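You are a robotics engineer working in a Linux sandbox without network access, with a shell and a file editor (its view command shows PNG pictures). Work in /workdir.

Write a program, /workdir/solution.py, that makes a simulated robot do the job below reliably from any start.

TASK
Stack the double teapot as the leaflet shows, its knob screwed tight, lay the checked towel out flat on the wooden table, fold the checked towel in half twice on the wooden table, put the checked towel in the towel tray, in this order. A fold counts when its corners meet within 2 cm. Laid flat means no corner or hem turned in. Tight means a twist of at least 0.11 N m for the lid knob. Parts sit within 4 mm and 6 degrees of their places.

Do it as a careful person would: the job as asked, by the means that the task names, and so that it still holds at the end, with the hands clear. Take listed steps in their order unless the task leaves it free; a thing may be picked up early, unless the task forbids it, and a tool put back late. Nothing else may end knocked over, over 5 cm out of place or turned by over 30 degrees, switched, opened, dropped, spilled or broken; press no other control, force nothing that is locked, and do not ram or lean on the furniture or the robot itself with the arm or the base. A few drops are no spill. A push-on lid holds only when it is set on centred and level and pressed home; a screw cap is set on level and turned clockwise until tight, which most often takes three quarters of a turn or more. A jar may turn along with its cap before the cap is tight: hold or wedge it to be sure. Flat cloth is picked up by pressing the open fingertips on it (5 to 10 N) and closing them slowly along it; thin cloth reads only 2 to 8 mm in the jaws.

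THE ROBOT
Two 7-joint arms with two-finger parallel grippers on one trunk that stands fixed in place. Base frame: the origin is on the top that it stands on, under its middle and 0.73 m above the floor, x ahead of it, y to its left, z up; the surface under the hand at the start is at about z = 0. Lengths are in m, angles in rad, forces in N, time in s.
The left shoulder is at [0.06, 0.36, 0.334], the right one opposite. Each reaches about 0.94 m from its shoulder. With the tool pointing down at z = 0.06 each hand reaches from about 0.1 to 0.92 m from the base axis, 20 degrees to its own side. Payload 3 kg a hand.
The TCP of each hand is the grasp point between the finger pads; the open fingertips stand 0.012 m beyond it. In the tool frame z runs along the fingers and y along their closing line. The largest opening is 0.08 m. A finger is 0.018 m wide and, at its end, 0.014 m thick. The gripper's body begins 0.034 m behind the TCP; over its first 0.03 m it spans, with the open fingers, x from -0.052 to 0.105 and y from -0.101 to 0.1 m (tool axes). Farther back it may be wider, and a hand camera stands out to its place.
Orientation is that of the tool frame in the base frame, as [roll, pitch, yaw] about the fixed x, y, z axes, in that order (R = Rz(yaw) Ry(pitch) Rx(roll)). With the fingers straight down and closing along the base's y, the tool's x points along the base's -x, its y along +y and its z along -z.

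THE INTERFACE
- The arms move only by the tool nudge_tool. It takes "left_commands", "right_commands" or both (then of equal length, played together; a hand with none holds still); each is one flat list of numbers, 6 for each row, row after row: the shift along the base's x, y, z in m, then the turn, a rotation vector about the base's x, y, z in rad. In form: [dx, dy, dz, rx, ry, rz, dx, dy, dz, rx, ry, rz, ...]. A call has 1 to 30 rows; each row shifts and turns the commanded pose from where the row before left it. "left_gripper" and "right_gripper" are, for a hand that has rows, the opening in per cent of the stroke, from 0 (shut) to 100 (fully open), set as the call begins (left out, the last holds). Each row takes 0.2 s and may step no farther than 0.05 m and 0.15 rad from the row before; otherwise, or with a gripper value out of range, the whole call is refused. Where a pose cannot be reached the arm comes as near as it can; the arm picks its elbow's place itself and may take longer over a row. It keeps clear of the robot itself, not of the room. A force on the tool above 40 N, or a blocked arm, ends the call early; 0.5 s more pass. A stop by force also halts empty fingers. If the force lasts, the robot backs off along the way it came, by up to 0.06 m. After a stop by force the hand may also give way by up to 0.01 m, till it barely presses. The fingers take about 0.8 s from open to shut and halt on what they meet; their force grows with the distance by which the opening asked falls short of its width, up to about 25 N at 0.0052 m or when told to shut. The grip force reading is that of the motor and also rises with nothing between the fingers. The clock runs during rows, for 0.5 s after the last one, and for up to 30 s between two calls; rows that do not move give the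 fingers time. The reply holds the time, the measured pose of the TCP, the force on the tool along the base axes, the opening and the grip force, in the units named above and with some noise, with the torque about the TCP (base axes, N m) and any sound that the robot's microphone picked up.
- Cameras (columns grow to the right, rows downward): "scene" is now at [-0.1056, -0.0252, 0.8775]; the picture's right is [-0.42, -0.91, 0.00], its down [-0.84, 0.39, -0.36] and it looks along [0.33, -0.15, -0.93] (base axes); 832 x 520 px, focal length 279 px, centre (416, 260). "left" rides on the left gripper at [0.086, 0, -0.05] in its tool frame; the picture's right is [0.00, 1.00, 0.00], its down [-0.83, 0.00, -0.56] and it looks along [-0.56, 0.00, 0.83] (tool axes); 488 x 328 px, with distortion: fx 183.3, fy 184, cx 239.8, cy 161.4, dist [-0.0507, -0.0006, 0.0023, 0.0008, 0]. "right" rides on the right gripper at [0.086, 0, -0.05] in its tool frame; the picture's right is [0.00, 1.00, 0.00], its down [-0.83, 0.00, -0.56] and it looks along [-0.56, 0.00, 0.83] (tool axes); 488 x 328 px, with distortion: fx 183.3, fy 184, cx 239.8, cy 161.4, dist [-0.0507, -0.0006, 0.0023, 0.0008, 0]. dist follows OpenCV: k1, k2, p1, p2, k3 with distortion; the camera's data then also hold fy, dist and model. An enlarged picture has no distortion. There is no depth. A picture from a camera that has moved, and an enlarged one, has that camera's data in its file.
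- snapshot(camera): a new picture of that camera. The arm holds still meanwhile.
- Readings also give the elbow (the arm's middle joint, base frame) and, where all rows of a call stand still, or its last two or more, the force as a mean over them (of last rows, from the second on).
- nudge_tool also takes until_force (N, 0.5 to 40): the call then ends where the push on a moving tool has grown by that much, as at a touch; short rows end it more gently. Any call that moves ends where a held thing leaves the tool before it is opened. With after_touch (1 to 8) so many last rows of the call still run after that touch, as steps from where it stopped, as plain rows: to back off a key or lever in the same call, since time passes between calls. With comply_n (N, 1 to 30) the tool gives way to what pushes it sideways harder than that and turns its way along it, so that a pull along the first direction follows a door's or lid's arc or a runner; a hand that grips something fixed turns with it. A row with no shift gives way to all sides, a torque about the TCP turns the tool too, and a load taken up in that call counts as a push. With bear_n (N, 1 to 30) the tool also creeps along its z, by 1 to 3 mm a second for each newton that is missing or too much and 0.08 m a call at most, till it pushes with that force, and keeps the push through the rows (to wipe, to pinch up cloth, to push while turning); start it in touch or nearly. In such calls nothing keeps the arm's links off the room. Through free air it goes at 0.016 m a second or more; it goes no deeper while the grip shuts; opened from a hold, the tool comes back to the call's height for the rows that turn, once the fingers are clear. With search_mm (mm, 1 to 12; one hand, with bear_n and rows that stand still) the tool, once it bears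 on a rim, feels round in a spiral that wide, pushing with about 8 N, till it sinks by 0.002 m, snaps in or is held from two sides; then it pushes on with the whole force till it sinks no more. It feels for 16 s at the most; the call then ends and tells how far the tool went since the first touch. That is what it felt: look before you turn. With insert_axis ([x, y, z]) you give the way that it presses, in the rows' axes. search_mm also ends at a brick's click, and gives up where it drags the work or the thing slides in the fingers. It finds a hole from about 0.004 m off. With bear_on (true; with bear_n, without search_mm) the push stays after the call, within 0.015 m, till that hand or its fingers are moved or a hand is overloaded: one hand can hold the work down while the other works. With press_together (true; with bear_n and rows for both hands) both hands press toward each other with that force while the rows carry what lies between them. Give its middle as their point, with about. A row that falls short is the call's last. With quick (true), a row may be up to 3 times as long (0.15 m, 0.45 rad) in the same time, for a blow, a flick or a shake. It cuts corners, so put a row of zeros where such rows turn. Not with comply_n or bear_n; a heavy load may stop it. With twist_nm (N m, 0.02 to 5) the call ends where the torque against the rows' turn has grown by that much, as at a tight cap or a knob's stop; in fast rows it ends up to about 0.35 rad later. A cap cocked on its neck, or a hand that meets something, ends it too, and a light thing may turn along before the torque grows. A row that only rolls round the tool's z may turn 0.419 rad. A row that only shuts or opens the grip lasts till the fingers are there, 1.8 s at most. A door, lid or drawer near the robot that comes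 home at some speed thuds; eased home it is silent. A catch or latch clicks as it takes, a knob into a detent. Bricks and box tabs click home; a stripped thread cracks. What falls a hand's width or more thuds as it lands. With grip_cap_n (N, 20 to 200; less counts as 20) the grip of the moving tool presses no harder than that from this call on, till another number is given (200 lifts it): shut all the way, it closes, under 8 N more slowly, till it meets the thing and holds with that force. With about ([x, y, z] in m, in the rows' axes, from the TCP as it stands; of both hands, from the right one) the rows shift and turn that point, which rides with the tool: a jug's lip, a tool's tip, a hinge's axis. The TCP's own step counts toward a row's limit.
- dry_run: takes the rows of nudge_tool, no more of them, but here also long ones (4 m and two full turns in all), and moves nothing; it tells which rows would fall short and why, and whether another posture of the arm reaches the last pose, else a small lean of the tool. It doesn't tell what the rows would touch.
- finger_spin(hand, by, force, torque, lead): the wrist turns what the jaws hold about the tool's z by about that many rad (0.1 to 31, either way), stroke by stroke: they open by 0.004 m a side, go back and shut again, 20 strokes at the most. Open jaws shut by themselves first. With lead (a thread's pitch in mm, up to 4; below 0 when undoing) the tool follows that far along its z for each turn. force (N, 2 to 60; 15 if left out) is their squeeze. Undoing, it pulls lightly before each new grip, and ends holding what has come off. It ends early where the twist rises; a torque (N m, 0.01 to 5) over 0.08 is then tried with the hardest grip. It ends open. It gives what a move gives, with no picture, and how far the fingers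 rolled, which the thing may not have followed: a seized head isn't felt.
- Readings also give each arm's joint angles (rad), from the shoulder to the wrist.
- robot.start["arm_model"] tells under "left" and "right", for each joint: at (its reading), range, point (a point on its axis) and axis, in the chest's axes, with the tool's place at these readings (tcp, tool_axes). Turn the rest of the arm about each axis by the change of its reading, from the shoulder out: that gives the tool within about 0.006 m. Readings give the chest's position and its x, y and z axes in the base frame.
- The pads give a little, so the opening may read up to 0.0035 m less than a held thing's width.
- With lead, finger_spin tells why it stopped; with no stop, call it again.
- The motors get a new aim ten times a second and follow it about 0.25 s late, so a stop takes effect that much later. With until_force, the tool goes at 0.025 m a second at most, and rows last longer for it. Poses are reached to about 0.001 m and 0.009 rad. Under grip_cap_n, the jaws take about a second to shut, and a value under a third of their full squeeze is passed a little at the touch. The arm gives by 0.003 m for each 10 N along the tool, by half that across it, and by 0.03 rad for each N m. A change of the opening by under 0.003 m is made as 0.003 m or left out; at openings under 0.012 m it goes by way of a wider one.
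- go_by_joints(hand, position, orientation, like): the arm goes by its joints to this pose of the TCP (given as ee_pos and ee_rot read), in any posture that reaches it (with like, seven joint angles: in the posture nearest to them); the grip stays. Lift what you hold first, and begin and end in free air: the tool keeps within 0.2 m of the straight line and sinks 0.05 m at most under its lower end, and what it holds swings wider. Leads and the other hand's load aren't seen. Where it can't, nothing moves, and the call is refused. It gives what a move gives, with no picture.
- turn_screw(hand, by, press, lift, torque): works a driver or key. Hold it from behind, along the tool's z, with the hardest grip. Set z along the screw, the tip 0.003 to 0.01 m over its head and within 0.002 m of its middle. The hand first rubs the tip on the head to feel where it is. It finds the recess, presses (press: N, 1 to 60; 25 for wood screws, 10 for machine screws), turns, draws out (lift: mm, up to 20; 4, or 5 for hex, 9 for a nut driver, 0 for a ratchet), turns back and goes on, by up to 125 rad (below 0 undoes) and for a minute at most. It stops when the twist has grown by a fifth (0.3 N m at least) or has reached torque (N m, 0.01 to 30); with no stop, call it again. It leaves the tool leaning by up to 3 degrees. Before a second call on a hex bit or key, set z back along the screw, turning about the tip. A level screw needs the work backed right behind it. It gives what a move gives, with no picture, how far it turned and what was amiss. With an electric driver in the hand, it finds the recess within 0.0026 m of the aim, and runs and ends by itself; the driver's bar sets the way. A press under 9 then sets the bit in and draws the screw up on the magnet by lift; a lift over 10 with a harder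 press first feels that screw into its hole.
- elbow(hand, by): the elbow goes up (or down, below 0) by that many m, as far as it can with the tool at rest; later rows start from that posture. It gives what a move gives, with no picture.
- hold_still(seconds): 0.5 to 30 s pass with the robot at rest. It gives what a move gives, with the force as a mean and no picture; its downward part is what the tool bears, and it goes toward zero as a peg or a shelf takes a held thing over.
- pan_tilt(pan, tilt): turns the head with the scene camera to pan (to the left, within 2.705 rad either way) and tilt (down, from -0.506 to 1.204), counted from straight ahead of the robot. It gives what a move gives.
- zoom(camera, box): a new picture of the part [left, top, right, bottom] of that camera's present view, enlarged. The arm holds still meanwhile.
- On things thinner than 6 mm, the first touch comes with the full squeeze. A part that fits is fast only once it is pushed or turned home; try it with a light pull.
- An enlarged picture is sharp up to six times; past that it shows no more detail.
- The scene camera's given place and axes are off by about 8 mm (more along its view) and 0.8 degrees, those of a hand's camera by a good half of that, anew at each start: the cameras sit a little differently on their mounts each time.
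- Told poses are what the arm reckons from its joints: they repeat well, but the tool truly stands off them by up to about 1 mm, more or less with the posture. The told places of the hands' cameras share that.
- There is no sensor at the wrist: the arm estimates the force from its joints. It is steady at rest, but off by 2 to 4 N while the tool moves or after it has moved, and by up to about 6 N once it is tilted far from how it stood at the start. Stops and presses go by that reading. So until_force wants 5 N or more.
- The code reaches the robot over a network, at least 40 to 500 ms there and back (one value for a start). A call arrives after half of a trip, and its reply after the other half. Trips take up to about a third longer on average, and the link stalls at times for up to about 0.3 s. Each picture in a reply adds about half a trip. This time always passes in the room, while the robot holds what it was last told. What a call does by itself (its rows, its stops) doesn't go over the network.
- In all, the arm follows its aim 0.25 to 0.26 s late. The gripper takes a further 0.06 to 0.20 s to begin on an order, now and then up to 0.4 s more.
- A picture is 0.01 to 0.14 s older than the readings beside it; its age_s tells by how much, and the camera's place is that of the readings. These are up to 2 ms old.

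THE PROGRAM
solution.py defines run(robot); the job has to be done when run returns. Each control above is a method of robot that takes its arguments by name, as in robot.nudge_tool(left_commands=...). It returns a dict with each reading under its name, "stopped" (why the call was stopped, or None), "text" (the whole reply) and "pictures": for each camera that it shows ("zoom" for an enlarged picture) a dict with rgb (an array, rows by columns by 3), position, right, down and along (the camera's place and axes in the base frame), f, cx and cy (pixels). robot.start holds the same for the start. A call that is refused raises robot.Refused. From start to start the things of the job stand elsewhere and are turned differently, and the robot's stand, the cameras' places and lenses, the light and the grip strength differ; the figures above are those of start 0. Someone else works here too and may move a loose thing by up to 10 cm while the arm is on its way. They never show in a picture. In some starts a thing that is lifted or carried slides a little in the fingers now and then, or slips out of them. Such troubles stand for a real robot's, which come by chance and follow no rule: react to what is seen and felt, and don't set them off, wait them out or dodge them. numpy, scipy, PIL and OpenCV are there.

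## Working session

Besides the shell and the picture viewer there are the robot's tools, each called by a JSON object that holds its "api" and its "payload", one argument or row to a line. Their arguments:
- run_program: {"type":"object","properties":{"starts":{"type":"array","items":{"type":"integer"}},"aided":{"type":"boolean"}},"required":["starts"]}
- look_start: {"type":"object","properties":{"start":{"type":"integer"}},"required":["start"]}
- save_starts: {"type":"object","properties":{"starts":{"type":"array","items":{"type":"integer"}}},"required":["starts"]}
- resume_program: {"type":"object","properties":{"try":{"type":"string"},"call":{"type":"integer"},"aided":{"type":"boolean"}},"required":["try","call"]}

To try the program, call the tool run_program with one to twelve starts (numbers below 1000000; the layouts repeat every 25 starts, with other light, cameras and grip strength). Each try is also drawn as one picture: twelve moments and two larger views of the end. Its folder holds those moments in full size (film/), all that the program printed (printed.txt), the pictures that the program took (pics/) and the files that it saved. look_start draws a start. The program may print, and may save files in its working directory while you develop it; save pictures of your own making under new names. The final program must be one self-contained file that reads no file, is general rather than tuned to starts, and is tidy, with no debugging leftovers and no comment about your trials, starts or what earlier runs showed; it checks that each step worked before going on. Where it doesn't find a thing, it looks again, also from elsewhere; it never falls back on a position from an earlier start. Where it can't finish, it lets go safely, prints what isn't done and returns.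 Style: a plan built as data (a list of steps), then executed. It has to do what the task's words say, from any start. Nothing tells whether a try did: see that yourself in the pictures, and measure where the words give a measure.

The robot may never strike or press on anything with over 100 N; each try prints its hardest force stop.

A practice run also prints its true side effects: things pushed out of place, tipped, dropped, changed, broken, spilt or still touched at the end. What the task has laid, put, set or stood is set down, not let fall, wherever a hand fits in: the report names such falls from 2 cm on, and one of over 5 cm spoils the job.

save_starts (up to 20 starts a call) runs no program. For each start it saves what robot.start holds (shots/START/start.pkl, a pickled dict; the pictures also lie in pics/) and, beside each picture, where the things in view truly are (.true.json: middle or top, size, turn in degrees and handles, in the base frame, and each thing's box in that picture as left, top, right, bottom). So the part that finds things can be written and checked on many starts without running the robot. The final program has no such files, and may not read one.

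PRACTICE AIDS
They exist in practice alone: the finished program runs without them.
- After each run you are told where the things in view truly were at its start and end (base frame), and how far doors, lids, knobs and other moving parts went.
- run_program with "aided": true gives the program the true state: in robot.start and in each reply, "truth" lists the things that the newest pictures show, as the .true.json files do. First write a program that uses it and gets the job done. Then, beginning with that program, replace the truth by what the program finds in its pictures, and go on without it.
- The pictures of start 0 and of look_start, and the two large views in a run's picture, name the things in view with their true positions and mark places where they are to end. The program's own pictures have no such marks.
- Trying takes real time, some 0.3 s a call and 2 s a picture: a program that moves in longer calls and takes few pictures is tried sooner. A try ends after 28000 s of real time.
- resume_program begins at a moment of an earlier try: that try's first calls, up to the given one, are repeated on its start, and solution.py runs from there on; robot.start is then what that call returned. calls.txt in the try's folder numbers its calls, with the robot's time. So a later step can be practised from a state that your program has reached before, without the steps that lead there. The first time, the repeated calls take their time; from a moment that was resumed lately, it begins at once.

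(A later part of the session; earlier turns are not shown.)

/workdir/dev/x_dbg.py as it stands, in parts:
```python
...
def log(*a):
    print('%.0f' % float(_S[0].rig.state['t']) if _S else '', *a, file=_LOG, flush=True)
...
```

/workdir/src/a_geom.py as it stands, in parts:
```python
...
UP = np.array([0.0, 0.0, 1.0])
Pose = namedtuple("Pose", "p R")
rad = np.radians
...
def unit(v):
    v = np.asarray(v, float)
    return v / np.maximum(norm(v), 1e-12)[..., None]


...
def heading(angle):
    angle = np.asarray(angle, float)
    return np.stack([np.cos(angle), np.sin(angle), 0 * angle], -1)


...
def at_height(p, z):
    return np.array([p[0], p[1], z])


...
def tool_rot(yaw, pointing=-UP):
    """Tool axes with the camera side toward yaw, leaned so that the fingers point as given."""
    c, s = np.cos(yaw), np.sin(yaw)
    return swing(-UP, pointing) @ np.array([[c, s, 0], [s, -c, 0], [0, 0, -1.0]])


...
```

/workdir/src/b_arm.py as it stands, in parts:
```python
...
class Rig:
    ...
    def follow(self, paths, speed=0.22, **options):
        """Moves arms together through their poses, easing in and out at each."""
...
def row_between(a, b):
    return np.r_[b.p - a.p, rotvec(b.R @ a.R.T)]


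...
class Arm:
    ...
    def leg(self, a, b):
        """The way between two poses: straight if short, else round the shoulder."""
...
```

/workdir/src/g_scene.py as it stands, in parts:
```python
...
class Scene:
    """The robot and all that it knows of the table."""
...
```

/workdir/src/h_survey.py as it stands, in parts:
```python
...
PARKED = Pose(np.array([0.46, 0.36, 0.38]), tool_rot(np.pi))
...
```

```bash
cd /workdir && cat dev/lib.py dev/truth.py dev/maps.py; ls dev shots | head -80; cat src/j_teapot.py | sed -n 1,154p
```

```text
import glob,sys
sys.path[:0]=['/workdir/dev']
for _f in sorted(glob.glob('/workdir/src/[a-y]_*.py')): exec(compile(open(_f).read(),_f,'exec'),globals())
from data import load,mont,pic
np.set_printoptions(precision=4,suppress=True,linewidth=170)
import json,pickle,numpy as np
def truth(s):
    T={}
    for c in ['left','right','scene']:
        for t in json.load(open(f'/workdir/shots/{s}/pics/000_{c}.true.json'))['things']: T[t['name']]=t
    if 'drying board' not in T:
        k=T['enamel kettle']; B={2:(0.424,-0.586,90),3:(0.667,-0.374,134),14:(0.661,-0.360,140),22:(0.634,-0.409,136)}[s]
        T['drying board']=dict(centre=[B[0],B[1],0.005],size=[0.29,0.32,0.01],yaw=B[2])
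    if 'teapot leaflet' not in T: T['teapot leaflet']=dict(centre=[0.1,-0.71,0.133],size=[0.42,0.193,0.265],yaw=90)
    return T
def start(s): return pickle.load(open(f'/workdir/shots/{s}/start.pkl','rb'))
def rect(t):
    c=np.array(t.get('centre',t.get('top'))[:2]); a=np.radians(t['yaw']); u=np.array([np.cos(a),np.sin(a)]); v=np.array([-u[1],u[0]])
    return np.array([c+u*t['size'][0]/2*i+v*t['size'][1]/2*j for i,j in ((1,1),(1,-1),(-1,-1),(-1,1))])
import sys; sys.path.insert(0,'/workdir/dev')
import numpy as np,cv2
from truth import *
from data import mont
K=330
def frame(T):
    a=np.radians(T['wooden table']['yaw']); t=-np.array([np.cos(a),np.sin(a)]); return np.array([t,[-t[1],t[0]]])
def draw(n):
    T=truth(n); F=frame(T); im=np.full((250,310,3),255,np.uint8)
    edge=np.array(T['wooden table']['top'][:2])@F[1]+0.395; t0=(F@[0.06,-0.36])[0]
    def px(p): q=np.atleast_2d(p)[:,:2]@F.T; return np.c_[(q[:,0]-t0+0.52)*K,(edge+0.03-q[:,1])*K].round().astype(np.int32)
    for k,c in (('wooden table',(200,170,120)),('towel tray',(220,190,0)),('drying board',(120,70,20)),('teapot leaflet',(90,90,90))): cv2.polylines(im,[px(rect(T[k]))],True,c,2)
    k=T['enamel kettle']; cv2.circle(im,tuple(px(k['centre'])[0]),int(.071*K),(0,100,255),2); cv2.polylines(im,[px(rect(k))],True,(0,100,255),1)
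    cv2.polylines(im,[px(np.array(T['checked towel']['own_corners']))],True,(255,0,0),1)
    for p,r in (([0.06,-0.36],.08),([0.06,0.36],.08),([0,0],.05)): cv2.circle(im,tuple(px(p)[0]),int(r*K),(0,0,0),1)
    cv2.circle(im,tuple(px([0.06,-0.36])[0]),int(.25*K),(0,200,0),1)
    cv2.putText(im,'%d'%n,(3,240),0,0.6,(0,0,0),2)
    return im
if __name__=='__main__': mont([draw(n) for n in range(25)],5)
dev:
base.py
data.py
draw.py
inst.pkl
lib.py
maps.py
mock.py
mont.py
mounts.pkl
t1.py
t_cal.py
t_close.py
t_col.py
t_flat.py
t_glob.py
t_hue.py
t_prof.py
t_prof2.py
t_side.py
t_table.py
t_tw.py
truth.py
vis.py
x_dbg.py
x_e.py
x_gather.py
x_p.py
x_reach.py
x_s.py
x_screw.py
x_stack.py
x_tq.py
x_tw.py
x_z.py

shots:
0
1
10
11
12
13
14
15
16
17
18
19
2
20
21
22
23
24
3
4
5
6
7
8
9
# ---------------------------------------------------------------- the teapot

SCREW_STROKE, ROLL_START = 5.2, -3.3
GIVE = 0.00046
STUD_FOOT = 0.217


def seat_of(kind, things):
    """The pose that a part is to have in the stack."""
    base = HANDLING[kind].base
    mouth = carry(things[base], UP * base.height)
    return Pose(mouth + UP * (HANDLING[kind].rise - base.height), turned(bearing(things[KETTLE].R[:, 0])))


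def settings(scene, kind):
    seat = seat_of(kind, scene.things)
    return [seat] if kind.limbs else spun(seat)


def finished_stack(scene):
    """The things as they will stand when all is stacked."""
    things = dict(scene.things)
    for kind in HANDLING:
        things[kind] = things[kind] if kind in scene.stacked else seat_of(kind, things)
    return things


def clear_the_way(scene):
    """Moves the parts that the growing stack would put out of the arm's reach."""
    stack = finished_stack(scene)
    for index, kind in list(enumerate(HANDLING))[1:]:
        things = dict(scene.things)
        things.update({earlier: stack[earlier] for earlier in list(HANDLING)[:index]})

        def blocked():
            return choose_grasp(scene, kind, scene.things[kind], things) is None

        if kind not in scene.things or tilt_of(scene.things[kind]) > rad(35) or blocked():
            for _ in range(4):
                locate(scene, kind)
                if not blocked():
                    break
                set_aside(scene, kind, things)


def fetch(scene, kind):
    """Takes a part in such a way that it can be put in its place."""
    for _ in range(3):
        pose, points = locate(scene, kind), scene.obstacles(without=scene.stacked + [kind])
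        goals = settings(scene, kind)[::3]
        tool = choose_grasp(scene, kind, pose, scene.things, onward=lambda load: choose_setting(scene, load, goals, points)[0])
        if tool is not None:
            return pick(scene, kind, tool)
        set_aside(scene, kind, scene.things)
    raise Trouble("no way to take the " + kind.name)


def find_stack_again(scene):
    """Looks from higher up for the stack, which is not where it was."""
    arm, top = scene.right, scene.stacked[-1]
    pose = scene.things[top]
    scene.travel(arm, within_reach(arm, Pose(carry(pose, UP * (top.height + 0.2)) - 0.09 * arm.pose.R[:, 0], arm.pose.R)))
    view = look(arm, ball(carry(pose, top.centre), 0.17))
    if arm.load is not None:
        hide_thing([view], arm.load.kind, compose(arm.pose, arm.load.pose))
    score, found = fit(top, [scan(top.edges, pose, [view], 0.004, 0.12, 0)[1]], [view], 0.005, 0, FLAT)
    if score < 0.25:
        raise Trouble("the %s is not in view" % top.name)
    for kind in scene.stacked:
        scene.things[kind] = shifted(scene.things[kind], found.p - pose.p)
    if top.limbs:
        scene.things[top] = with_limbs(top, found, [view])[1]


def line_up(scene, kind):
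    """Brings the held part over its place, measuring both in one picture; gives the tool's pose with the part seated."""
    arm, base = scene.right, HANDLING[kind].base
    for attempt in range(3):
        cost, tool = choose_setting(scene, arm.load, settings(scene, kind), scene.obstacles(without=scene.stacked))
        if np.isinf(cost):
            raise Trouble("the %s cannot be brought to its place as it is held" % kind.name)
        hover = UP * (base.height - HANDLING[kind].rise + 0.012)
        scene.travel(arm, shifted(tool, hover - 1.1 * kind.radius * unit(at_height(tool.R[:, 0], 0))))
        if not holds(arm):
            raise Trouble("the %s has left the fingers" % kind.name)
        held = compose(arm.pose, arm.load.pose)
        view = look(arm, np.vstack([carry(held, 1.15 * kind.hulls[0]), carry(scene.things[base], base.edges[1][1] * [1.2, 1.2, 1])]))
        seen_in_hand(scene, view)
        score, found = fit(base, [scene.things[base]], [view], 0.005, 0, FLAT)
        if score > SURE:
            scene.things[base] = found
            held, seat = compose(arm.pose, arm.load.pose), seat_of(kind, scene.things)
            R = seat.R if kind.limbs else swing(held.R[:, 2], UP) @ held.R
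            tool = compose(Pose(seat.p, R), inverse(arm.load.pose))
            arm.go(shifted(tool, hover), speed=0.1)
            arm.go(shifted(tool, hover - UP * 0.006))
            return tool
        find_stack_again(scene)
    raise Trouble("the %s is not clearly seen" % base.name)


def stack(scene, kind):
    """Puts a part in its place in the stack and checks that it sits there."""
    arm = scene.right
    if not holds(arm):
        fetch(scene, kind)
    for _ in range(3):
        seated = line_up(scene, kind)
        if feel_way(arm, seated, 0.005):
            break
        arm.go(shifted(arm.pose, UP * 0.025), speed=0.1)
    else:
        raise Trouble("the %s does not go into its place" % kind.name)
    release(scene)
    if not inspect(scene, kind, scene.things[kind]):
        raise Trouble("the %s is not on the stack" % kind.name)
    pose, seat = scene.things[kind], seat_of(kind, scene.things)
    off = carry(pose, kind.centre) - carry(seat, kind.centre)
    askew = norm(rotvec(pose.R @ seat.R.T)) if kind.limbs else tilt_of(pose)
    if norm(off[:2]) > 0.0035 or abs(off[2]) > 0.0035 or askew > rad(5 if kind.radius > 0.02 else 9):
        raise Trouble("the %s does not sit right" % kind.name)
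    scene.stacked.append(kind)


def screw_knob(scene):
    """Screws the knob down while pressing on it, which keeps the lid from turning along, and tries whether it is tight."""
    arm = scene.right
    stud = at_height(carry(scene.things[KNOB], KNOB.centre) + carry(scene.things[LID], UP * LID.height), 0) / 2 + UP * STUD_FOOT

    def stroke(height, press, angle, **options):
        back = arm.reading("joint angles")[6] - (ROLL_START if angle > 2 else min(0.0, arm.reading("joint angles")[6]))
        arm.set_gap(0.038)
        arm.go(Pose(stud + UP * height, tool_rot(tool_yaw(arm.pose.R))))
        arm.nudge(0 * UP, int(back / 0.4) + 1, back)
        if abs(arm.set_gap(0) - HANDLING[KNOB].width) > 0.004:
            raise Trouble("the knob is not between the fingers")
        arm.nudge(-UP * GIVE * press, 2 + (press > 12), rest=int(press > 12))
        tight = arm.nudge(-UP * 0.0001 * angle, int(angle / (0.38 if angle > 2 else 0.12)) + 1, -angle, **options)
        arm.go(Pose(stud + UP * height, arm.pose.R), speed=0.02)
        return tight

    scene.travel(arm, Pose(stud + UP * 0.045, tool_rot(tool_yaw(arm.pose.R))), gap=0.038)
    for strokes in (5, 2, 2):
        for _ in range(strokes):
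            stroke(0.019, 10, SCREW_STROKE)
        stroke(0.0135, 26, 1.2)
        if stroke(0.0135, 22, 0.5, twist_nm=0.13):
            break
    else:
        raise Trouble("the knob does not get tight")
    arm.set_gap(0.045)
    arm.go(shifted(arm.pose, UP * 0.05), speed=0.1)
```

```bash
cd /workdir && cat src/d_shapes.py | sed -n 1,90p; cat src/i_grasp.py | sed -n 1,179p
```

```text
# ---------------------------------------------------------------- the things' shapes (sizes in mm)

AROUND = heading(np.arange(64) * np.pi / 32)
BOARD_TOP = 0.010


def circles(*profile, every=1):
    """Points on circles given as (radius, height)."""
    return np.vstack([(r * AROUND[::every] + h * UP) / 1000 for r, h in profile])


def line(*corners):
    """Points along a line through corners given as (x, height)."""
    return np.vstack([np.linspace([a[0], 0, a[1]], [b[0], 0, b[1]], 4) for a, b in zip(corners, corners[1:])]) / 1000


def tube(points, radius):
    return (points[:, None] + radius / 1000 * np.vstack([np.eye(3), -np.eye(3)])).reshape(-1, 3)


def ball(middle, radius):
    return middle + radius * unit(box([-1] * 3, [1] * 3).tolist() + np.vstack([np.eye(3), -np.eye(3)]).tolist())


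def axes_tilted(*tilts):
    """Upright, and all round at each of these tilts in degrees."""
    return [UP] + [np.cos(rad(tilt)) * UP + np.sin(rad(tilt)) * way for tilt in tilts for way in AROUND[::8 if tilt < 12 else 4 if tilt < 45 else 2]]


# edges: (number of probes, points of a convex piece), from the top down; colours: (class, points); hulls: convex
# pieces that make it up; axes: the ways it may lean; limbs: the colours that tell how it is turned.
class Kind:
    def __init__(self, name, edges, colours, hulls, axes, limbs=()):
        self.name, self.edges, self.colours, self.hulls, self.axes, self.limbs = name, edges, colours, hulls, axes, limbs
        self.solid = np.vstack(hulls)
        self.height = self.solid[:, 2].max()
        self.centre, self.radius = UP * self.height / 2, norm(hulls[0][:, :2]).max()

    def resting(self, middle, axis=UP):
        """Its pose with its middle above a point, its lowest point between the table's and the board's top."""
        R = swing(UP, axis)
        return Pose(at_height(middle - R @ self.centre, BOARD_TOP / 2 - (self.solid @ R[2]).min()), R)


def pot(name, rim, body, handle, spout, axes):
    edges = [(50, circles(rim[0])), (50, circles(rim[1])), (60, circles(*body))]
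    hulls = [circles((0.7 * body[0][0], 0), *body, *rim, every=2)] + np.split(tube(handle, 11), 3) + np.split(tube(spout, 11), 3)
    return Kind(name, edges, [("blue", circles(*body[3:], every=4)), ("cool", circles((0.6 * rim[0][0], rim[0][1]), every=8))],
                hulls, axes, [("grey", handle[2:9]), ("blue", spout[2:])])


KETTLE = pot("kettle", [(41.8, 100), (45.45, 100)], [(66, 18), (71, 38), (70, 49), (67.5, 58), (61, 69), (52, 79)],
             line((72, 81), (98, 84), (109, 73), (109, 29)), line((-78, 37), (-94, 51), (-99, 71), (-105, 91)), [UP])
TEAPOT = pot("teapot", [(27, 79), (30, 79)], [(47, 20), (53, 33), (52, 41), (49, 49), (43, 56), (36, 62)],
             line((54, 59), (74, 60), (82, 51), (82, 23)), line((-62, 35), (-70, 49), (-72, 60), (-75, 69)), axes_tilted(8, 16))
STRAINER = Kind("strainer",
                [(50, circles((29.5, 55))), (40, circles((27.2, 55))), (40, circles((22.75, 44))),
                 (40, circles((29.5, 46), (29.5, 55))), (40, circles((21, 0), (23, 44)))],
                [("grey", circles((12, 42), (0, 30), every=8))],
                [circles((21, 0), (22, 22), (29.5, 46), (29.5, 55), every=4)], axes_tilted(8, 16, 79))
LID = Kind("lid", [(24, circles((2.2, 21), (2.2, 39))), (70, circles((29.7, 15))), (50, circles((29.7, 7), (29.7, 15)))],
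           [("blue", circles((13, 20), (22, 17), every=8))],
           [circles((26, 0), (29.7, 15), (15, 20), every=4), circles((2, 21), (2, 30), (2, 39), every=16)], axes_tilted(8, 16, 24))
COLLAR = Kind("collar", [(60, circles((14.2, 8))), (20, circles((4, 8))), (20, circles((3.3, 6.1)))],
              [("grey", circles((9, 8), every=4))], [circles((14.2, 0), (14.2, 8), every=4)], axes_tilted(10, 20, 32))
KNOB = Kind("knob", [(30, circles((8, 20))), (40, circles((12.5, 16))), (50, circles((12.3, 0), (12.5, 16)))],
            [("dark", circles((3, 20), (7, 20), every=8))], [circles((12.5, 0), (12.5, 16), (8, 20), every=4)], axes_tilted(11, 24, 90))


def sheet(corner, first, second, step):
    """Points that cover a parallelogram."""
    a, b = (np.linspace(0, 1, int(norm(side) / step) + 2) for side in (np.array(first), np.array(second)))
    return (np.array(corner) + a[:, None, None] * first + b[:, None] * second).reshape(-1, 3)


BOARD_HALF = np.array([0.16, 0.145])
BOARD_EDGES = [(160, box([*-BOARD_HALF, BOARD_TOP], [*BOARD_HALF, BOARD_TOP])[::2])]
LEAFLET_FACE = np.array([-0.0965, 0, 0.265])
LEAFLET_SOLID = np.vstack([sheet([x, -0.21, 0], [0, 0.42, 0], LEAFLET_FACE * [way, 1, 1], 0.025) for x, way in ((0, 1), (-0.193, -1))])
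LEAFLET_COLOURS = [("light", np.vstack([np.linspace([0, -0.2, 0], [0, 0.2, 0], 11) + share * LEAFLET_FACE for share in (0.03, 0.3)])),
                   ("wood", np.vstack([np.linspace([0.01, -0.2, 0], [0.01, 0.2, 0], 11), box([-0.01, -0.225, 0], [0, 0.225, 0])]))]
TRAY_HALF, TRAY_TOP = np.array([0.1025, 0.135]), 0.03
TRAY_RIM = np.vstack([np.linspace(a, b, 25) for a, b in itertools.combinations(box([*-TRAY_HALF, TRAY_TOP], [*TRAY_HALF, TRAY_TOP])[::2], 2)
                      if (a == b).sum() == 2])


def tilt_of(pose):
    return angle_between(pose.R[:, 2], UP)


# ---------------------------------------------------------------- taking and setting down the teapot's parts

# touch: height on the part at which the fingers take it; base: what it goes on; rise: its foot above that of its base.
Handling = namedtuple("Handling", "touch width base rise")
HANDLING = {TEAPOT: Handling(0.073, 0.060, KETTLE, 0.092), STRAINER: Handling(0.050, 0.059, TEAPOT, 0.037),
            LID: Handling(0.030, 0.004, STRAINER, 0.048), COLLAR: Handling(0.006, 0.0285, LID, 0.022),
            KNOB: Handling(0.012, 0.025, LID, 0.032)}
Load = namedtuple("Load", "kind pose")
SMALL_LEANS, ALL_LEANS = (0, 10, 20), (0, 10, 20, 35, 45, 55, 67, 80, 90)


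def opening(kind):
    return min(STROKE, max(HANDLING[kind].width + 0.018, 0.03))


def backed_off(kind, tool):
    """The tool drawn back till the fingers are clear of the part."""
    return shifted(tool, -tool.R[:, 2] * (kind.height - HANDLING[kind].touch + 0.022))


def holds(arm):
    if arm.load is not None and abs(arm.gap - HANDLING[arm.load.kind].width + 0.0005) > 0.0025 + 0.03 * arm.gap:
        arm.load = None
    return arm.load is not None


def crowding(scene, kind, tool, points):
    """The cost of working at a pose: 0 with room to spare, infinite where the arm cannot."""
    arm = scene.right
    poses = [tool, backed_off(kind, tool)]
    if not all(arm.reaches(pose) for pose in poses):
        return np.inf
    room = min(scene.room(arm, pose, opening(kind), points) for pose in poses)
    return np.inf if room < 0.002 else 150 * max(0.014 - room, 0)


def choose_grasp(scene, kind, pose, things, leans=SMALL_LEANS, onward=lambda load: 0):
    """The cheapest way to take a part from among these things, or None; onward tells the cost of what follows."""
    arm, axis = scene.right, pose.R[:, 2]
    beneath = scene.stacked if pose.p[2] > 0.06 else []
    points = np.vstack([scene.obstacles(things, [kind] + beneath)] + [carry(pose, limb) for limb in kind.hulls[1:] if kind.limbs])
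    level = unit(np.cross(UP, axis) + [1e-6, 0, 0])
    options = []
    for spin, lean in itertools.product(rad(np.arange(0, 360, 15)), {rad(way * lean) for lean in leans for way in (1, -1)}):
        closing = turn(axis * spin) @ level
        pointing = turn(closing * lean) @ -axis
        R, deep = np.column_stack([np.cross(closing, pointing), closing, pointing]), abs(lean) > 0.5
        for aside in (0, -0.005, 0.005) if pointing[2] < -0.6 and abs(closing[2]) < 0.45 else ():
            tool = Pose(pose.p + axis * HANDLING[kind].touch + R @ [aside, 0, 0 if deep else -0.007], R)
            awkward = 6 * abs(lean) + 3 * abs(closing[2]) + 2 * (1 + pointing[2]) + 500 * abs(aside)
            options.append((awkward + 0.2 * abs(arm.roll(tool) - arm.roll(arm.pose)), tool, 0.009 if deep else 0.0035))
    cheapest, choice = np.inf, None
    for cost, tool, spare in sorted(options, key=lambda option: option[0]):
        if cost > cheapest:
            break
        lift = max(0.001 - min(scene.headroom(tool, gap)[0] for gap in (opening(kind), HANDLING[kind].width)), 0)
        if lift < spare:
            tool = shifted(tool, -lift * tool.R[:, 2])
            cost += 400 * lift + crowding(scene, kind, tool, points)
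            cost += onward(Load(kind, compose(inverse(tool), pose))) if cost < cheapest else 0
            if cost < cheapest:
                cheapest, choice = cost, tool
    return choice


def choose_setting(scene, load, goals, points):
    """The cost and the tool's pose for the easiest of these poses of the held part."""
    arm = scene.right
    tools = [compose(goal, inverse(load.pose)) for goal in goals]
    costs = [crowding(scene, load.kind, tool, points) + 0.2 * abs(arm.roll(tool) - arm.roll(arm.pose)) + max(abs(arm.roll(tool)) - 2.2, 0) for tool in tools]
    return min(costs), tools[int(np.argmin(costs))]


def spun(pose):
    return [Pose(pose.p, turned(angle) @ pose.R) for angle in rad(np.arange(0, 360, 20))]


def feel_way(arm, goal, beyond=0.0, force=6.0):
    """Moves straight to the goal, and up to beyond past it, till it touches; tells whether it got to the goal."""
    way = unit(goal.p - arm.pose.p)
    for more in (0, 1.5, 3):
        rest = goal.p + beyond * way - arm.pose.p
        arm.nudge(rest, int(norm(rest) / 0.004) + 1, until_force=force + more)
        if (goal.p - arm.pose.p) @ way < 0.003:
            return True
    return False


def pick(scene, kind, tool):
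    """Takes a part and lifts it, after a last look that it is still where it was."""
    arm, pose = scene.right, scene.things[kind]
    scene.travel(arm, backed_off(kind, tool), gap=STROKE)
    score, seen = fit(kind, [pose], [look(arm, ball(carry(pose, kind.centre), 1.3 * norm(kind.solid - kind.centre).max()))], 0.004, 0, FLAT)
    if score < 0.25 or norm(seen.p - pose.p) > 0.003:
        raise Trouble("the %s is no longer where it was" % kind.name)
    tool = shifted(tool, seen.p - pose.p)
    arm.go(backed_off(kind, tool), gap=opening(kind))
    if not feel_way(arm, tool, force=9.0):
        raise Trouble("the fingers met something above the " + kind.name)
    arm.set_gap(0)
    local = compose(inverse(arm.pose), seen)
    arm.load = Load(kind, shifted(local, [0, -carry(local, UP * HANDLING[kind].touch)[1], 0]))
    if holds(arm):
        del scene.things[kind]
        arm.go(within_reach(arm, shifted(arm.pose, UP * (0.06 if pose.p[2] > 0.06 else 0.03))), speed=0.1)
    if not holds(arm):
        scene.things[kind] = pose
        raise Trouble("the fingers missed the " + kind.name)


def release(scene):
    """Lets go of the part where it is and draws the fingers off it."""
    arm, kind = scene.right, scene.right.load.kind
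    scene.things[kind], arm.load = compose(arm.pose, arm.load.pose), None
    arm.set_gap(opening(kind))
    arm.go(backed_off(kind, arm.pose), speed=0.1)


def seen_in_hand(scene, view):
    """Corrects the held part's pose in the hand where a picture shows that it has slid or swung."""
    arm, kind = scene.right, scene.right.load.kind
    pose = compose(arm.pose, arm.load.pose)
    unmoved = quality(kind.edges, refine(kind.edges, pose, [view], (0.0002, 0.0002, 0.0001, 0.003, 0.003, 1e-4), (0.001, 0.0006)), [view])
    swung = [about(pose, UP * HANDLING[kind].touch, turn(arm.load.pose.R[1] * angle)) for angle in rad([0, -5, 5, -10, 10, -17, 17])]
    found = fit(kind, swung, [view], 0.006, 0.006, thorough=True)[1]
    if quality(kind.edges, found, [view]) > max(unmoved + 0.06, 0.3):
        arm.load = Load(kind, compose(inverse(arm.pose), found))
    hide_thing([view], kind, compose(arm.pose, arm.load.pose))


def free_places(scene, kind, things):
    """Upright poses on bare, flat wood from which the part is easily taken while these things stand."""
    arm, table = scene.right, scene.table
    spots = GRID[::5, ::5][grown(table.bare, -(kind.radius + 0.02) / CELL)[::5, ::5]]
    spots[:, 2] = BOARD_TOP * (scene.off_board(spots) < 0)
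    size = norm(kind.solid[:, :2]).max()
    apart = cKDTree(scene.obstacles(without=[kind])[:, :2]).query(spots[:, :2])[0] - size
    spots = spots[(np.abs(scene.off_board(spots)) > kind.radius + 0.01) & (apart > 0.03) & (spots @ table.out < table.edge - 0.07)]
    costs = norm(spots - scene.things[KETTLE].p) + 3 * np.maximum(np.abs(norm((spots - arm.shoulder)[:, :2]) - 0.52) - 0.12, 0)
    places = (Pose(spot, np.eye(3)) for spot in spots[np.argsort(costs)][:150:2])
    return list(itertools.islice((place for place in places if choose_grasp(scene, kind, place, things, (0,))), 8))


def set_down(scene, goals):
    """Sets the held part down at the easiest of these poses."""
    arm, kind = scene.right, scene.right.load.kind
    cost, tool = choose_setting(scene, arm.load, goals, scene.obstacles())
    if np.isinf(cost):
        raise Trouble("no room to set the %s down" % kind.name)
    scene.travel(arm, shifted(tool, UP * 0.02))
    feel_way(arm, tool, 0.006)
    release(scene)


def set_aside(scene, kind, things):
    """Moves a part to a handy place, upright if the hand can do that in one go, else turned so that it can next time."""
    pose, points = scene.things[kind], scene.obstacles(without=[kind])
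    places = free_places(scene, kind, things)
    upright = [goal for place in places for goal in spun(place)]
    lying = []
    for place, aside in itertools.product(places, (0, -0.8, 0.8)):
        R = turned(scene.right.azimuth(place.p) + np.pi + aside - bearing(pose.R[:, 2])) @ pose.R
        lying.append(Pose(at_height(place.p - R @ kind.centre, place.p[2] - (kind.solid @ R[2]).min()), R))
    for goals in (upright, lying) if places else ():
        costs = {}

        def onward(load):
            key = tuple(load.pose.R[:, 2].round(2))
            if key not in costs:
                costs[key] = choose_setting(scene, load, goals, points)[0]
            return costs[key]

        tool = choose_grasp(scene, kind, pose, scene.things, ALL_LEANS, onward)
        if tool is not None:
            pick(scene, kind, tool)
            return set_down(scene, goals)
    raise Trouble("no way to take the " + kind.name)
```

```bash
cd /workdir && cat dev/mock.py; sed -n 1,30p dev/data.py; python dev/maps.py; ls pics | head
```

```text
"""Planner test without vision or physics: python dev/mock.py [layouts]"""
import sys; sys.path.insert(0,'/workdir/dev')
import lib; from lib import *
from truth import truth,start
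G=lib.__dict__; exec(open('/workdir/src/z_plan.py').read(),G)
N={KETTLE:'enamel kettle',TEAPOT:'enamel teapot',STRAINER:'tea strainer',LID:'teapot lid',KNOB:'lid knob',COLLAR:'knob collar'}
class Bot:
    class Refused(Exception): pass
    def __init__(s,st): s.start={k:v for k,v in st.items() if k!='pictures'}; s.st=dict(s.start); s.rows=0; s.out=0
    def nudge_tool(s,**a):
        for h in('left','right'):
            if h+'_commands' not in a: continue
            p=np.array(s.st[h+'_ee_pos']); R=Rotation.from_euler('xyz',s.st[h+'_ee_rot']).as_matrix(); arm=getattr(s.scene,h)
            for r in np.reshape(a[h+'_commands'],(-1,6)):
                assert norm(r[:3])<=0.05 and (norm(r[3:])<=0.15 or norm(r[3:5])<1e-9 and abs(r[5])<=0.419),r
                p=p+r[:3]; R=turn(r[3:])@R; s.rows+=1; s.out=max(s.out,arm.joints(Pose(p,R))[2]-0.712)
            s.st[h+'_ee_pos']=p; s.st[h+'_ee_rot']=Rotation.from_matrix(R).as_euler('xyz')
            if h+'_gripper' in a:
                g=a[h+'_gripper']*0.0008
                if g==0:
                    k=min(s.scene.things,key=lambda k:norm(carry(s.scene.things[k],UP*(HANDLING[k].touch if k in HANDLING else 9))-p)); g=HANDLING[k].width
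                s.st[h+'_finger_gap']=g
        return dict(s.st,stopped=None,text='')
def build(n,rng,jitter=0):
    T=truth(n); b=Bot(start(n)); sc=b.scene=Scene(b); sy=rad(T['wooden table']['yaw']-90)
    tb=Table.__new__(Table); tb.facing=sy; tb.out,tb.along=heading(sy),heading(sy-np.pi/2); c=np.array(T['wooden table']['top']); tb.edge=c@tb.out+0.395
    tb.top=(abs((GRID-c)@tb.out)<0.395)&(abs((GRID-c)@tb.along)<0.69); sc.table=tb
    sc.board=Pose(at_height(T['drying board']['centre'],0),turned(rad(T['drying board']['yaw']-90)))
    t=T['teapot leaflet']; R=turned(rad(t['yaw']-90)); sc.leaflet=Pose(at_height(t['centre'],0)+R@[0.0965,0,0],R)
    t=T['towel tray']; sc.tray=Pose(at_height(t.get('top',t.get('centre')),0),turned(rad(t['yaw'])))
    for k,m in N.items():
        t=T[m]; c=np.array(t['centre']); l=carry(inverse(sc.board),c); e=abs(l[:2])-BOARD_HALF
        d=np.r_[np.maximum(e,0)*np.sign(l[:2]),0] if (e>0).all() else np.eye(3)[e.argmax()]*np.sign(l[e.argmax()]); d=sc.board.R@unit(d)
        if t['tilt']>60: d=heading(rng.uniform(0,7))
        R=swing(UP,np.cos(rad(t['tilt']))*UP+np.sin(rad(t['tilt']))*d)@turned(rad(t['yaw'])); p=c-R@k.centre; p[2]=t['foot_top_z'][0]-(k.solid@R[2]).min()
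        sc.things[k]=Pose(p,R)
    pts=sc.obstacles(); tb.bare=tb.top&(cKDTree(pts[:,:2]).query(GRID[...,:2])[0]>0.015)&(norm(GRID-T['checked towel']['centre'])>0.17)
    return b,sc
def m_inspect(scene,kind,pose): close_views(scene,kind,pose); scene.things[kind]=pose; return True
G.update(look=lambda *a:None,inspect=m_inspect,fit=lambda k,p,*a,**kw:(1,p[0]),seen_in_hand=lambda *a:None,quality=lambda *a:1,feel_way=lambda arm,g,*a,**k:arm.go(g) or True)
_pick=G['pick']; notes=[]
def m_pick(sc,k,tool):
    notes.append('%s%.0f/%.0f'%(k.name[:2],np.degrees(angle_between(-tool.R[:,2],sc.things[k].R[:,2])),np.degrees(angle_between(tool.R[:,2],-UP)))); _pick(sc,k,tool)
G['pick']=m_pick
if __name__=='__main__':
    import time
    for i,n in enumerate([int(a) for a in sys.argv[1:]] or range(25)):
        b,sc=build(n,np.random.default_rng(i)); notes.clear(); t0=time.time()
        sc.rig.follow({sc.right:[overhead(sc,sc.things[KETTLE].p,0.25)]}); b.out=0
        try:
            for step in G['PLAN'][1:7]: step.action(sc,*step.arguments)
        except Trouble as t: notes.append('TROUBLE '+str(t))
        print(n,*notes,'rows',b.rows,'out %.3f'%b.out,'%.0fs'%(time.time()-t0))
import json,glob,cv2,numpy as np,sys
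sys.path[:0]=['/workdir','/workdir/dev']
from truth import truth
def pic(f):
    P=json.load(open(f[:-4]+'.json')); P['rgb']=cv2.imread(f)[:,:,::-1].copy(); return P
def load(s,run='020'):
    fs=sorted(glob.glob(f'/workdir/runs/{run}_start{s}/pics/*_zoom.png')); P=[pic(f) for f in fs]
    D=dict(wide=P[0],tiles=P[1:5],all=P[5],towel=P[-2],tray=P[-1]); rest=P[6:-2]
    if len(rest)==17: D['leaflet']=rest[0]; rest=rest[1:]
    assert len(rest)==16,len(rest)
    D['cal']=rest[:6]
    for i,n in enumerate(('teapot','strainer','lid','knob','collar')): D[n]=rest[6+2*i:8+2*i]
    T=truth(s%25); D['T']={k:T[v] for k,v in dict(kettle='enamel kettle',teapot='enamel teapot',strainer='tea strainer',lid='teapot lid',knob='lid knob',collar='knob collar',board='drying board',tray='towel tray',table='wooden table',towel='checked towel',leaflet='teapot leaflet').items() if v in T}
    return D
def mont(ims,cols,out='/workdir/pics/m0.png',sc=1,g=1):
    ims=[cv2.resize(i,None,fx=sc,fy=sc,interpolation=cv2.INTER_AREA if sc<1 else cv2.INTER_CUBIC) for i in ims]
    H=max(i.shape[0] for i in ims); W=max(i.shape[1] for i in ims)
    ims=[cv2.copyMakeBorder(i if i.ndim==3 else np.dstack([i]*3),0,H-i.shape[0],0,W-i.shape[1],cv2.BORDER_CONSTANT) for i in ims]
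    while len(ims)%cols: ims.append(0*ims[0])
    M=np.vstack([np.hstack(ims[i:i+cols]) for i in range(0,len(ims),cols)])
    cv2.imwrite(out,(255*(M/255.)**g).astype(np.uint8)[:,:,::-1])
a.png
m0.png
m1.png
m2.png
```

View /workdir/pics/m0.png

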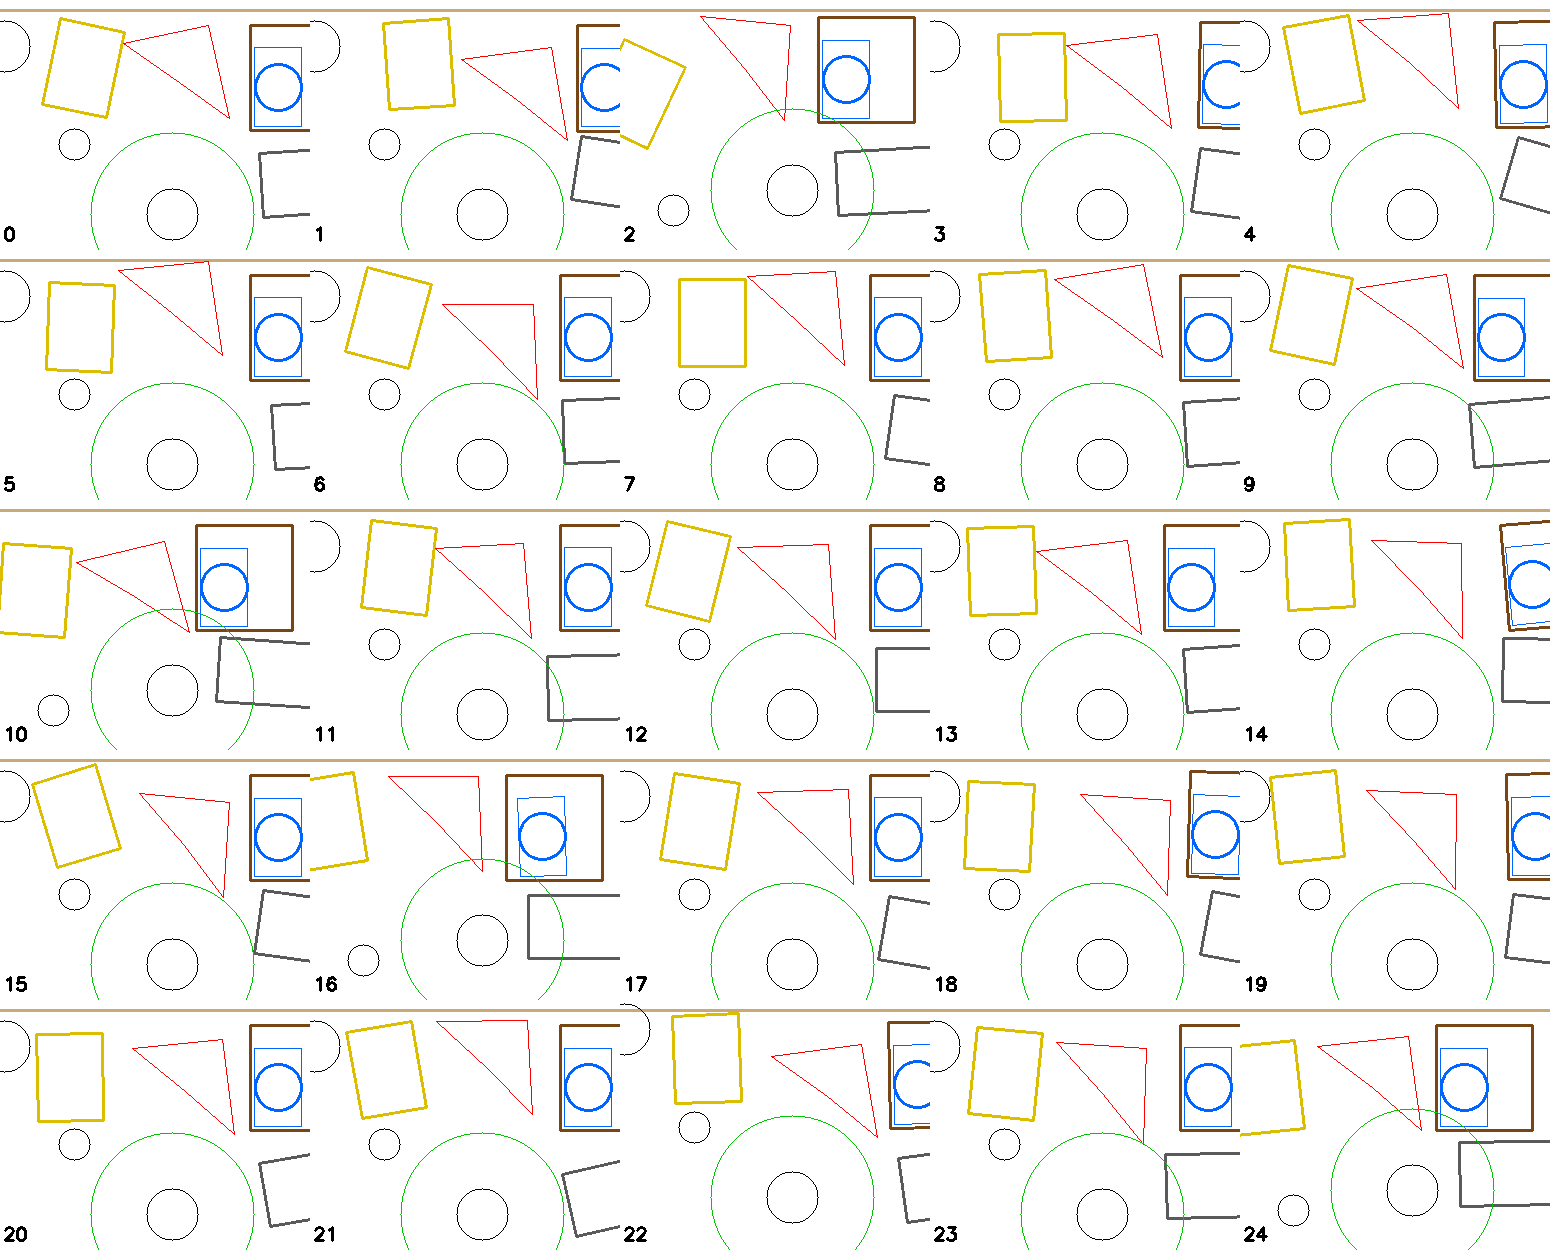

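```bash
cd /workdir
cat dev/x_reach.py; grep -h flat runs/034_start*/log.txt | cut -c1-160; cat > dev/x_e.py <<'E'
def run(robot):
    sc=Scene(robot); R=sc.right; sh=at_height(R.shoulder,0); out=heading(0.0)
    sc.rig.follow({R:[Pose(sh+0.4*out+UP*0.3,tool_rot(np.pi))],sc.left:[PARKED]})
    def ask(p):
        rows=[]; a=R.pose; w=R.leg(a,p); P=[w(u) for u in np.linspace(0,1,7)]
        t=robot.dry_run(right_commands=np.ravel([row_between(a,b) for a,b in zip(P,P[1:])]).tolist())['text']
        return t
    seen=set()
    def show(tag,p):
        t=ask(p); k=''.join(c for c in t if not c.isdigit())
        if k not in seen: seen.add(k); log('TEXT',len(seen),t[:420].replace('\n',' '))
        import re
        m=re.findall(r'(\d+\.\d+) m',t)
        return '%s:%s'%(tag,'ok' if not m else m[0]+('S' if 'itself' in t or 'own' in t else ''))
    for yaw in (180,157,135,100):
        for lean in (0,12,24):
            x=heading(rad(yaw)); pt=unit(-UP+np.tan(rad(lean))*x)
            log('pick',yaw,lean,*[show(r,Pose(sh+r*out+UP*0.012,tool_rot(rad(yaw),pt))) for r in (0.17,0.19,0.21,0.23,0.25)])
    for lean in (20,35,50,65):
        log('hang',lean,*[show(r,Pose(sh+r*out+UP*0.39,tool_rot(rad(270),unit(-UP-np.tan(rad(lean))*out)))) for r in (0.10,0.12,0.14,0.16,0.18,0.2)])
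E
./mk dev/x_dbg.py dev/x_e.py
```

```text
def run(robot):
    sc=Scene(robot); arm=sc.right; rig=sc.rig
    rig.follow({arm:[Pose(at_height(arm.pose.p,0.4),arm.pose.R),Pose(arm.shoulder+0.4*heading(rad(60))+UP*0.07,tool_rot(rad(60+225)))],sc.left:[Pose(at_height(sc.left.pose.p,0.4),sc.left.pose.R),PARKED]})
    for z in (0.015,0.15,0.42):
      for rel in (135,180,225,270,315):
        for lean in (0,20):
            out=[]
            for r in (0.30,0.26,0.23,0.2,0.17,0.14):
                h=heading(rad(60))
                a=Pose(at_height(arm.shoulder+0.4*h,z),tool_rot(rad(60+rel),unit(-UP-np.tan(rad(lean))*h))); b=Pose(at_height(arm.shoulder+r*h,z),a.R)
                t=robot.dry_run(right_commands=np.r_[row_between(arm.pose,a),row_between(a,b)].tolist())['text']
                if z==0.015 and rel==180 and lean==0 and r in (0.3,0.17): print(t[-500:])
                out.append(t)
                log(z,rel,lean,r,t.replace('\n',' ')[-330:])
46 flat [[233, 401, 1], [253, 8, 1], [543, 11, 1], [523, 403, 1]] open 1.0 top 0.009 c19
44 flat [[183, 400, 1], [204, 8, 1], [496, 8, 1], [476, 395, 2]] open 1.0 top 0.015 c20
44 flat [[184, 403, 1], [203, 9, 1], [494, 13, 1], [477, 400, 1]] open 1.0 top 0.011 c20
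47 flat [[239, 402, 1], [260, 9, 1], [549, 11, 1], [531, 401, 1]] open 1.0 top 0.015 c19
44 flat [[185, 398, 1], [206, 6, 1], [496, 11, 1], [477, 400, 1]] open 1.0 top 0.01 c19
```

{"api": "run_program", "payload": {
  "starts": [2],
  "aided": true
}}

```text
start 2: the program ran to its end; ended at 25 s after 85 calls; force stops 0; side effects: none; picture: runs/041_start2/film.png
truly, at the start (base frame, m): enamel kettle middle [0.396, -0.524, 0.06], turned 0.0 degrees; enamel teapot middle [0.364, -0.676, 0.05], turned 0.0 degrees; tea strainer middle [0.519, -0.755, 0.032], turned 6.0 degrees; teapot lid middle [0.598, -0.668, 0.026], turned 81.0 degrees; knob collar middle [0.569, -0.51, 0.014], turned -161.0 degrees; lid knob middle [0.58, -0.424, 0.01], turned 43.0 degrees; checked towel middle [0.437, -0.214, 0.01], its own corners [[0.56, -0.356, 0.001], [0.588, -0.083, 0.001], [0.429, -0.217, 0.013], [0.272, -0.336, 0.002]], 59% lying open; wooden table top [0.21, -0.265, 0.0], turned 90.0 degrees; towel tray top [0.352, 0.113, 0.004], turned 65.0 degrees; teapot leaflet middle [0.09, -0.705, 0.133], turned 93.0 degrees; towel tray middle [0.352, 0.113, 0.015], turned 65.0 degrees
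truly, at the end (base frame, m): enamel kettle middle [0.396, -0.524, 0.06], turned 0.0 degrees; enamel teapot middle [0.364, -0.676, 0.05], turned 0.0 degrees; tea strainer middle [0.519, -0.755, 0.032], turned 6.0 degrees; teapot lid middle [0.598, -0.668, 0.026], turned 81.0 degrees; knob collar middle [0.569, -0.51, 0.014], turned -161.0 degrees; lid knob middle [0.58, -0.424, 0.01], turned 43.0 degrees; checked towel middle [0.437, -0.214, 0.01], its own corners [[0.56, -0.356, 0.001], [0.588, -0.083, 0.001], [0.429, -0.217, 0.013], [0.272, -0.336, 0.002]], 59% lying open; wooden table top [0.21, -0.265, 0.0], turned 90.0 degrees; towel tray top [0.352, 0.113, 0.004], turned 65.0 degrees; drying board middle [0.425, -0.586, 0.005], turned 90.0 degrees
```

```bash
cd /workdir && ./lg 041 460
```

```text
-- 041_start2
4 TEXT 1 right hand would fall short: row 4, 5, 6 (row 4: the arm would meet the robot's body; short by 0.028 m and 0.0 rad; no clear posture reaches the last pose from here; it does with the tool turned by [0.0, 0.524, 0.0] rad about the base axes)
4 TEXT 2 right hand would fall short: row 5, 6 (row 5: the arm would meet the robot's body; short by 0.057 m and 0.0 rad; no clear posture reaches the last pose from here; it does with the tool turned by [0.0, 0.262, 0.0] rad about the base axes)
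4 TEXT 3 every row is in reach
4 pick 180 0 0.17:0.028 0.19:0.057 0.21:ok 0.23:ok 0.25:ok
4 TEXT 4 right hand would fall short: row 6 (row 6: the arm would meet the robot's body; short by 0.009 m and 0.0 rad; no clear posture reaches the last pose from here; it does with the tool turned by [-0.175, 0.192, 0.035] rad about the base axes)
4 pick 180 12 0.17:0.021 0.19:0.009 0.21:ok 0.23:ok 0.25:ok
4 pick 180 24 0.17:0.006 0.19:ok 0.21:ok 0.23:ok 0.25:ok
4 TEXT 5 right hand would fall short: row 4, 5, 6 (row 4: the arm would meet the robot's body; short by 0.028 m and 0.035 rad; no clear posture reaches the last pose from here; it does with the tool turned by [-0.192, 0.489, 0.0] rad about the base axes)
4 TEXT 6 right hand would fall short: row 5, 6 (row 5: the arm would meet the robot's body; short by 0.058 m and 0.07 rad; no clear posture reaches the last pose from here; it does with the tool turned by [-0.105, 0.244, 0.0] rad about the base axes)
4 pick 157 0 0.17:0.028 0.19:0.058 0.21:ok 0.23:ok 0.25:ok
4 pick 157 12 0.17:0.027 0.19:ok 0.21:ok 0.23:ok 0.25:ok
4 pick 157 24 0.17:0.005 0.19:ok 0.21:ok 0.23:ok 0.25:ok
4 TEXT 7 right hand would fall short: row 5, 6 (row 5: the arm would meet the robot's body; short by 0.058 m and 0.14 rad; another posture of the arm reaches the last pose)
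4 pick 135 0 0.17:0.028 0.19:0.058 0.21:ok 0.23:ok 0.25:ok
4 pick 135 12 0.17:0.042 0.19:ok 0.21:ok 0.23:ok 0.25:ok
4 pick 135 24 0.17:ok 0.19:ok 0.21:ok 0.23:ok 0.25:ok
4 TEXT 8 right hand would fall short: row 5, 6 (row 5: joint 4 at its end (1 is at the shoulder); short by 0.058 m and 0.227 rad; no clear posture reaches the last pose from here; it does with the tool turned by [-0.052, 0.262, 0.0] rad about the base axes)
4 pick 100 0 0.17:0.028 0.19:0.058 0.21:ok 0.23:ok 0.25:ok
4 pick 100 12 0.17:0.013 0.19:0.034 0.21:ok 0.23:ok 0.25:ok
4 pick 100 24 0.17:0.045 0.19:0.009 0.21:ok 0.23:ok 0.25:ok
4 hang 20 0.1:ok 0.12:ok 0.14:ok 0.16:ok 0.18:ok 0.2:ok
4 hang 35 0.1:ok 0.12:ok 0.14:ok 0.16:ok 0.18:ok 0.2:ok
4 hang 50 0.1:ok 0.12:ok 0.14:ok 0.16:ok 0.18:ok 0.2:ok
4 hang 65 0.1:ok 0.12:ok 0.14:ok 0.16:ok 0.18:ok 0.2:ok
```

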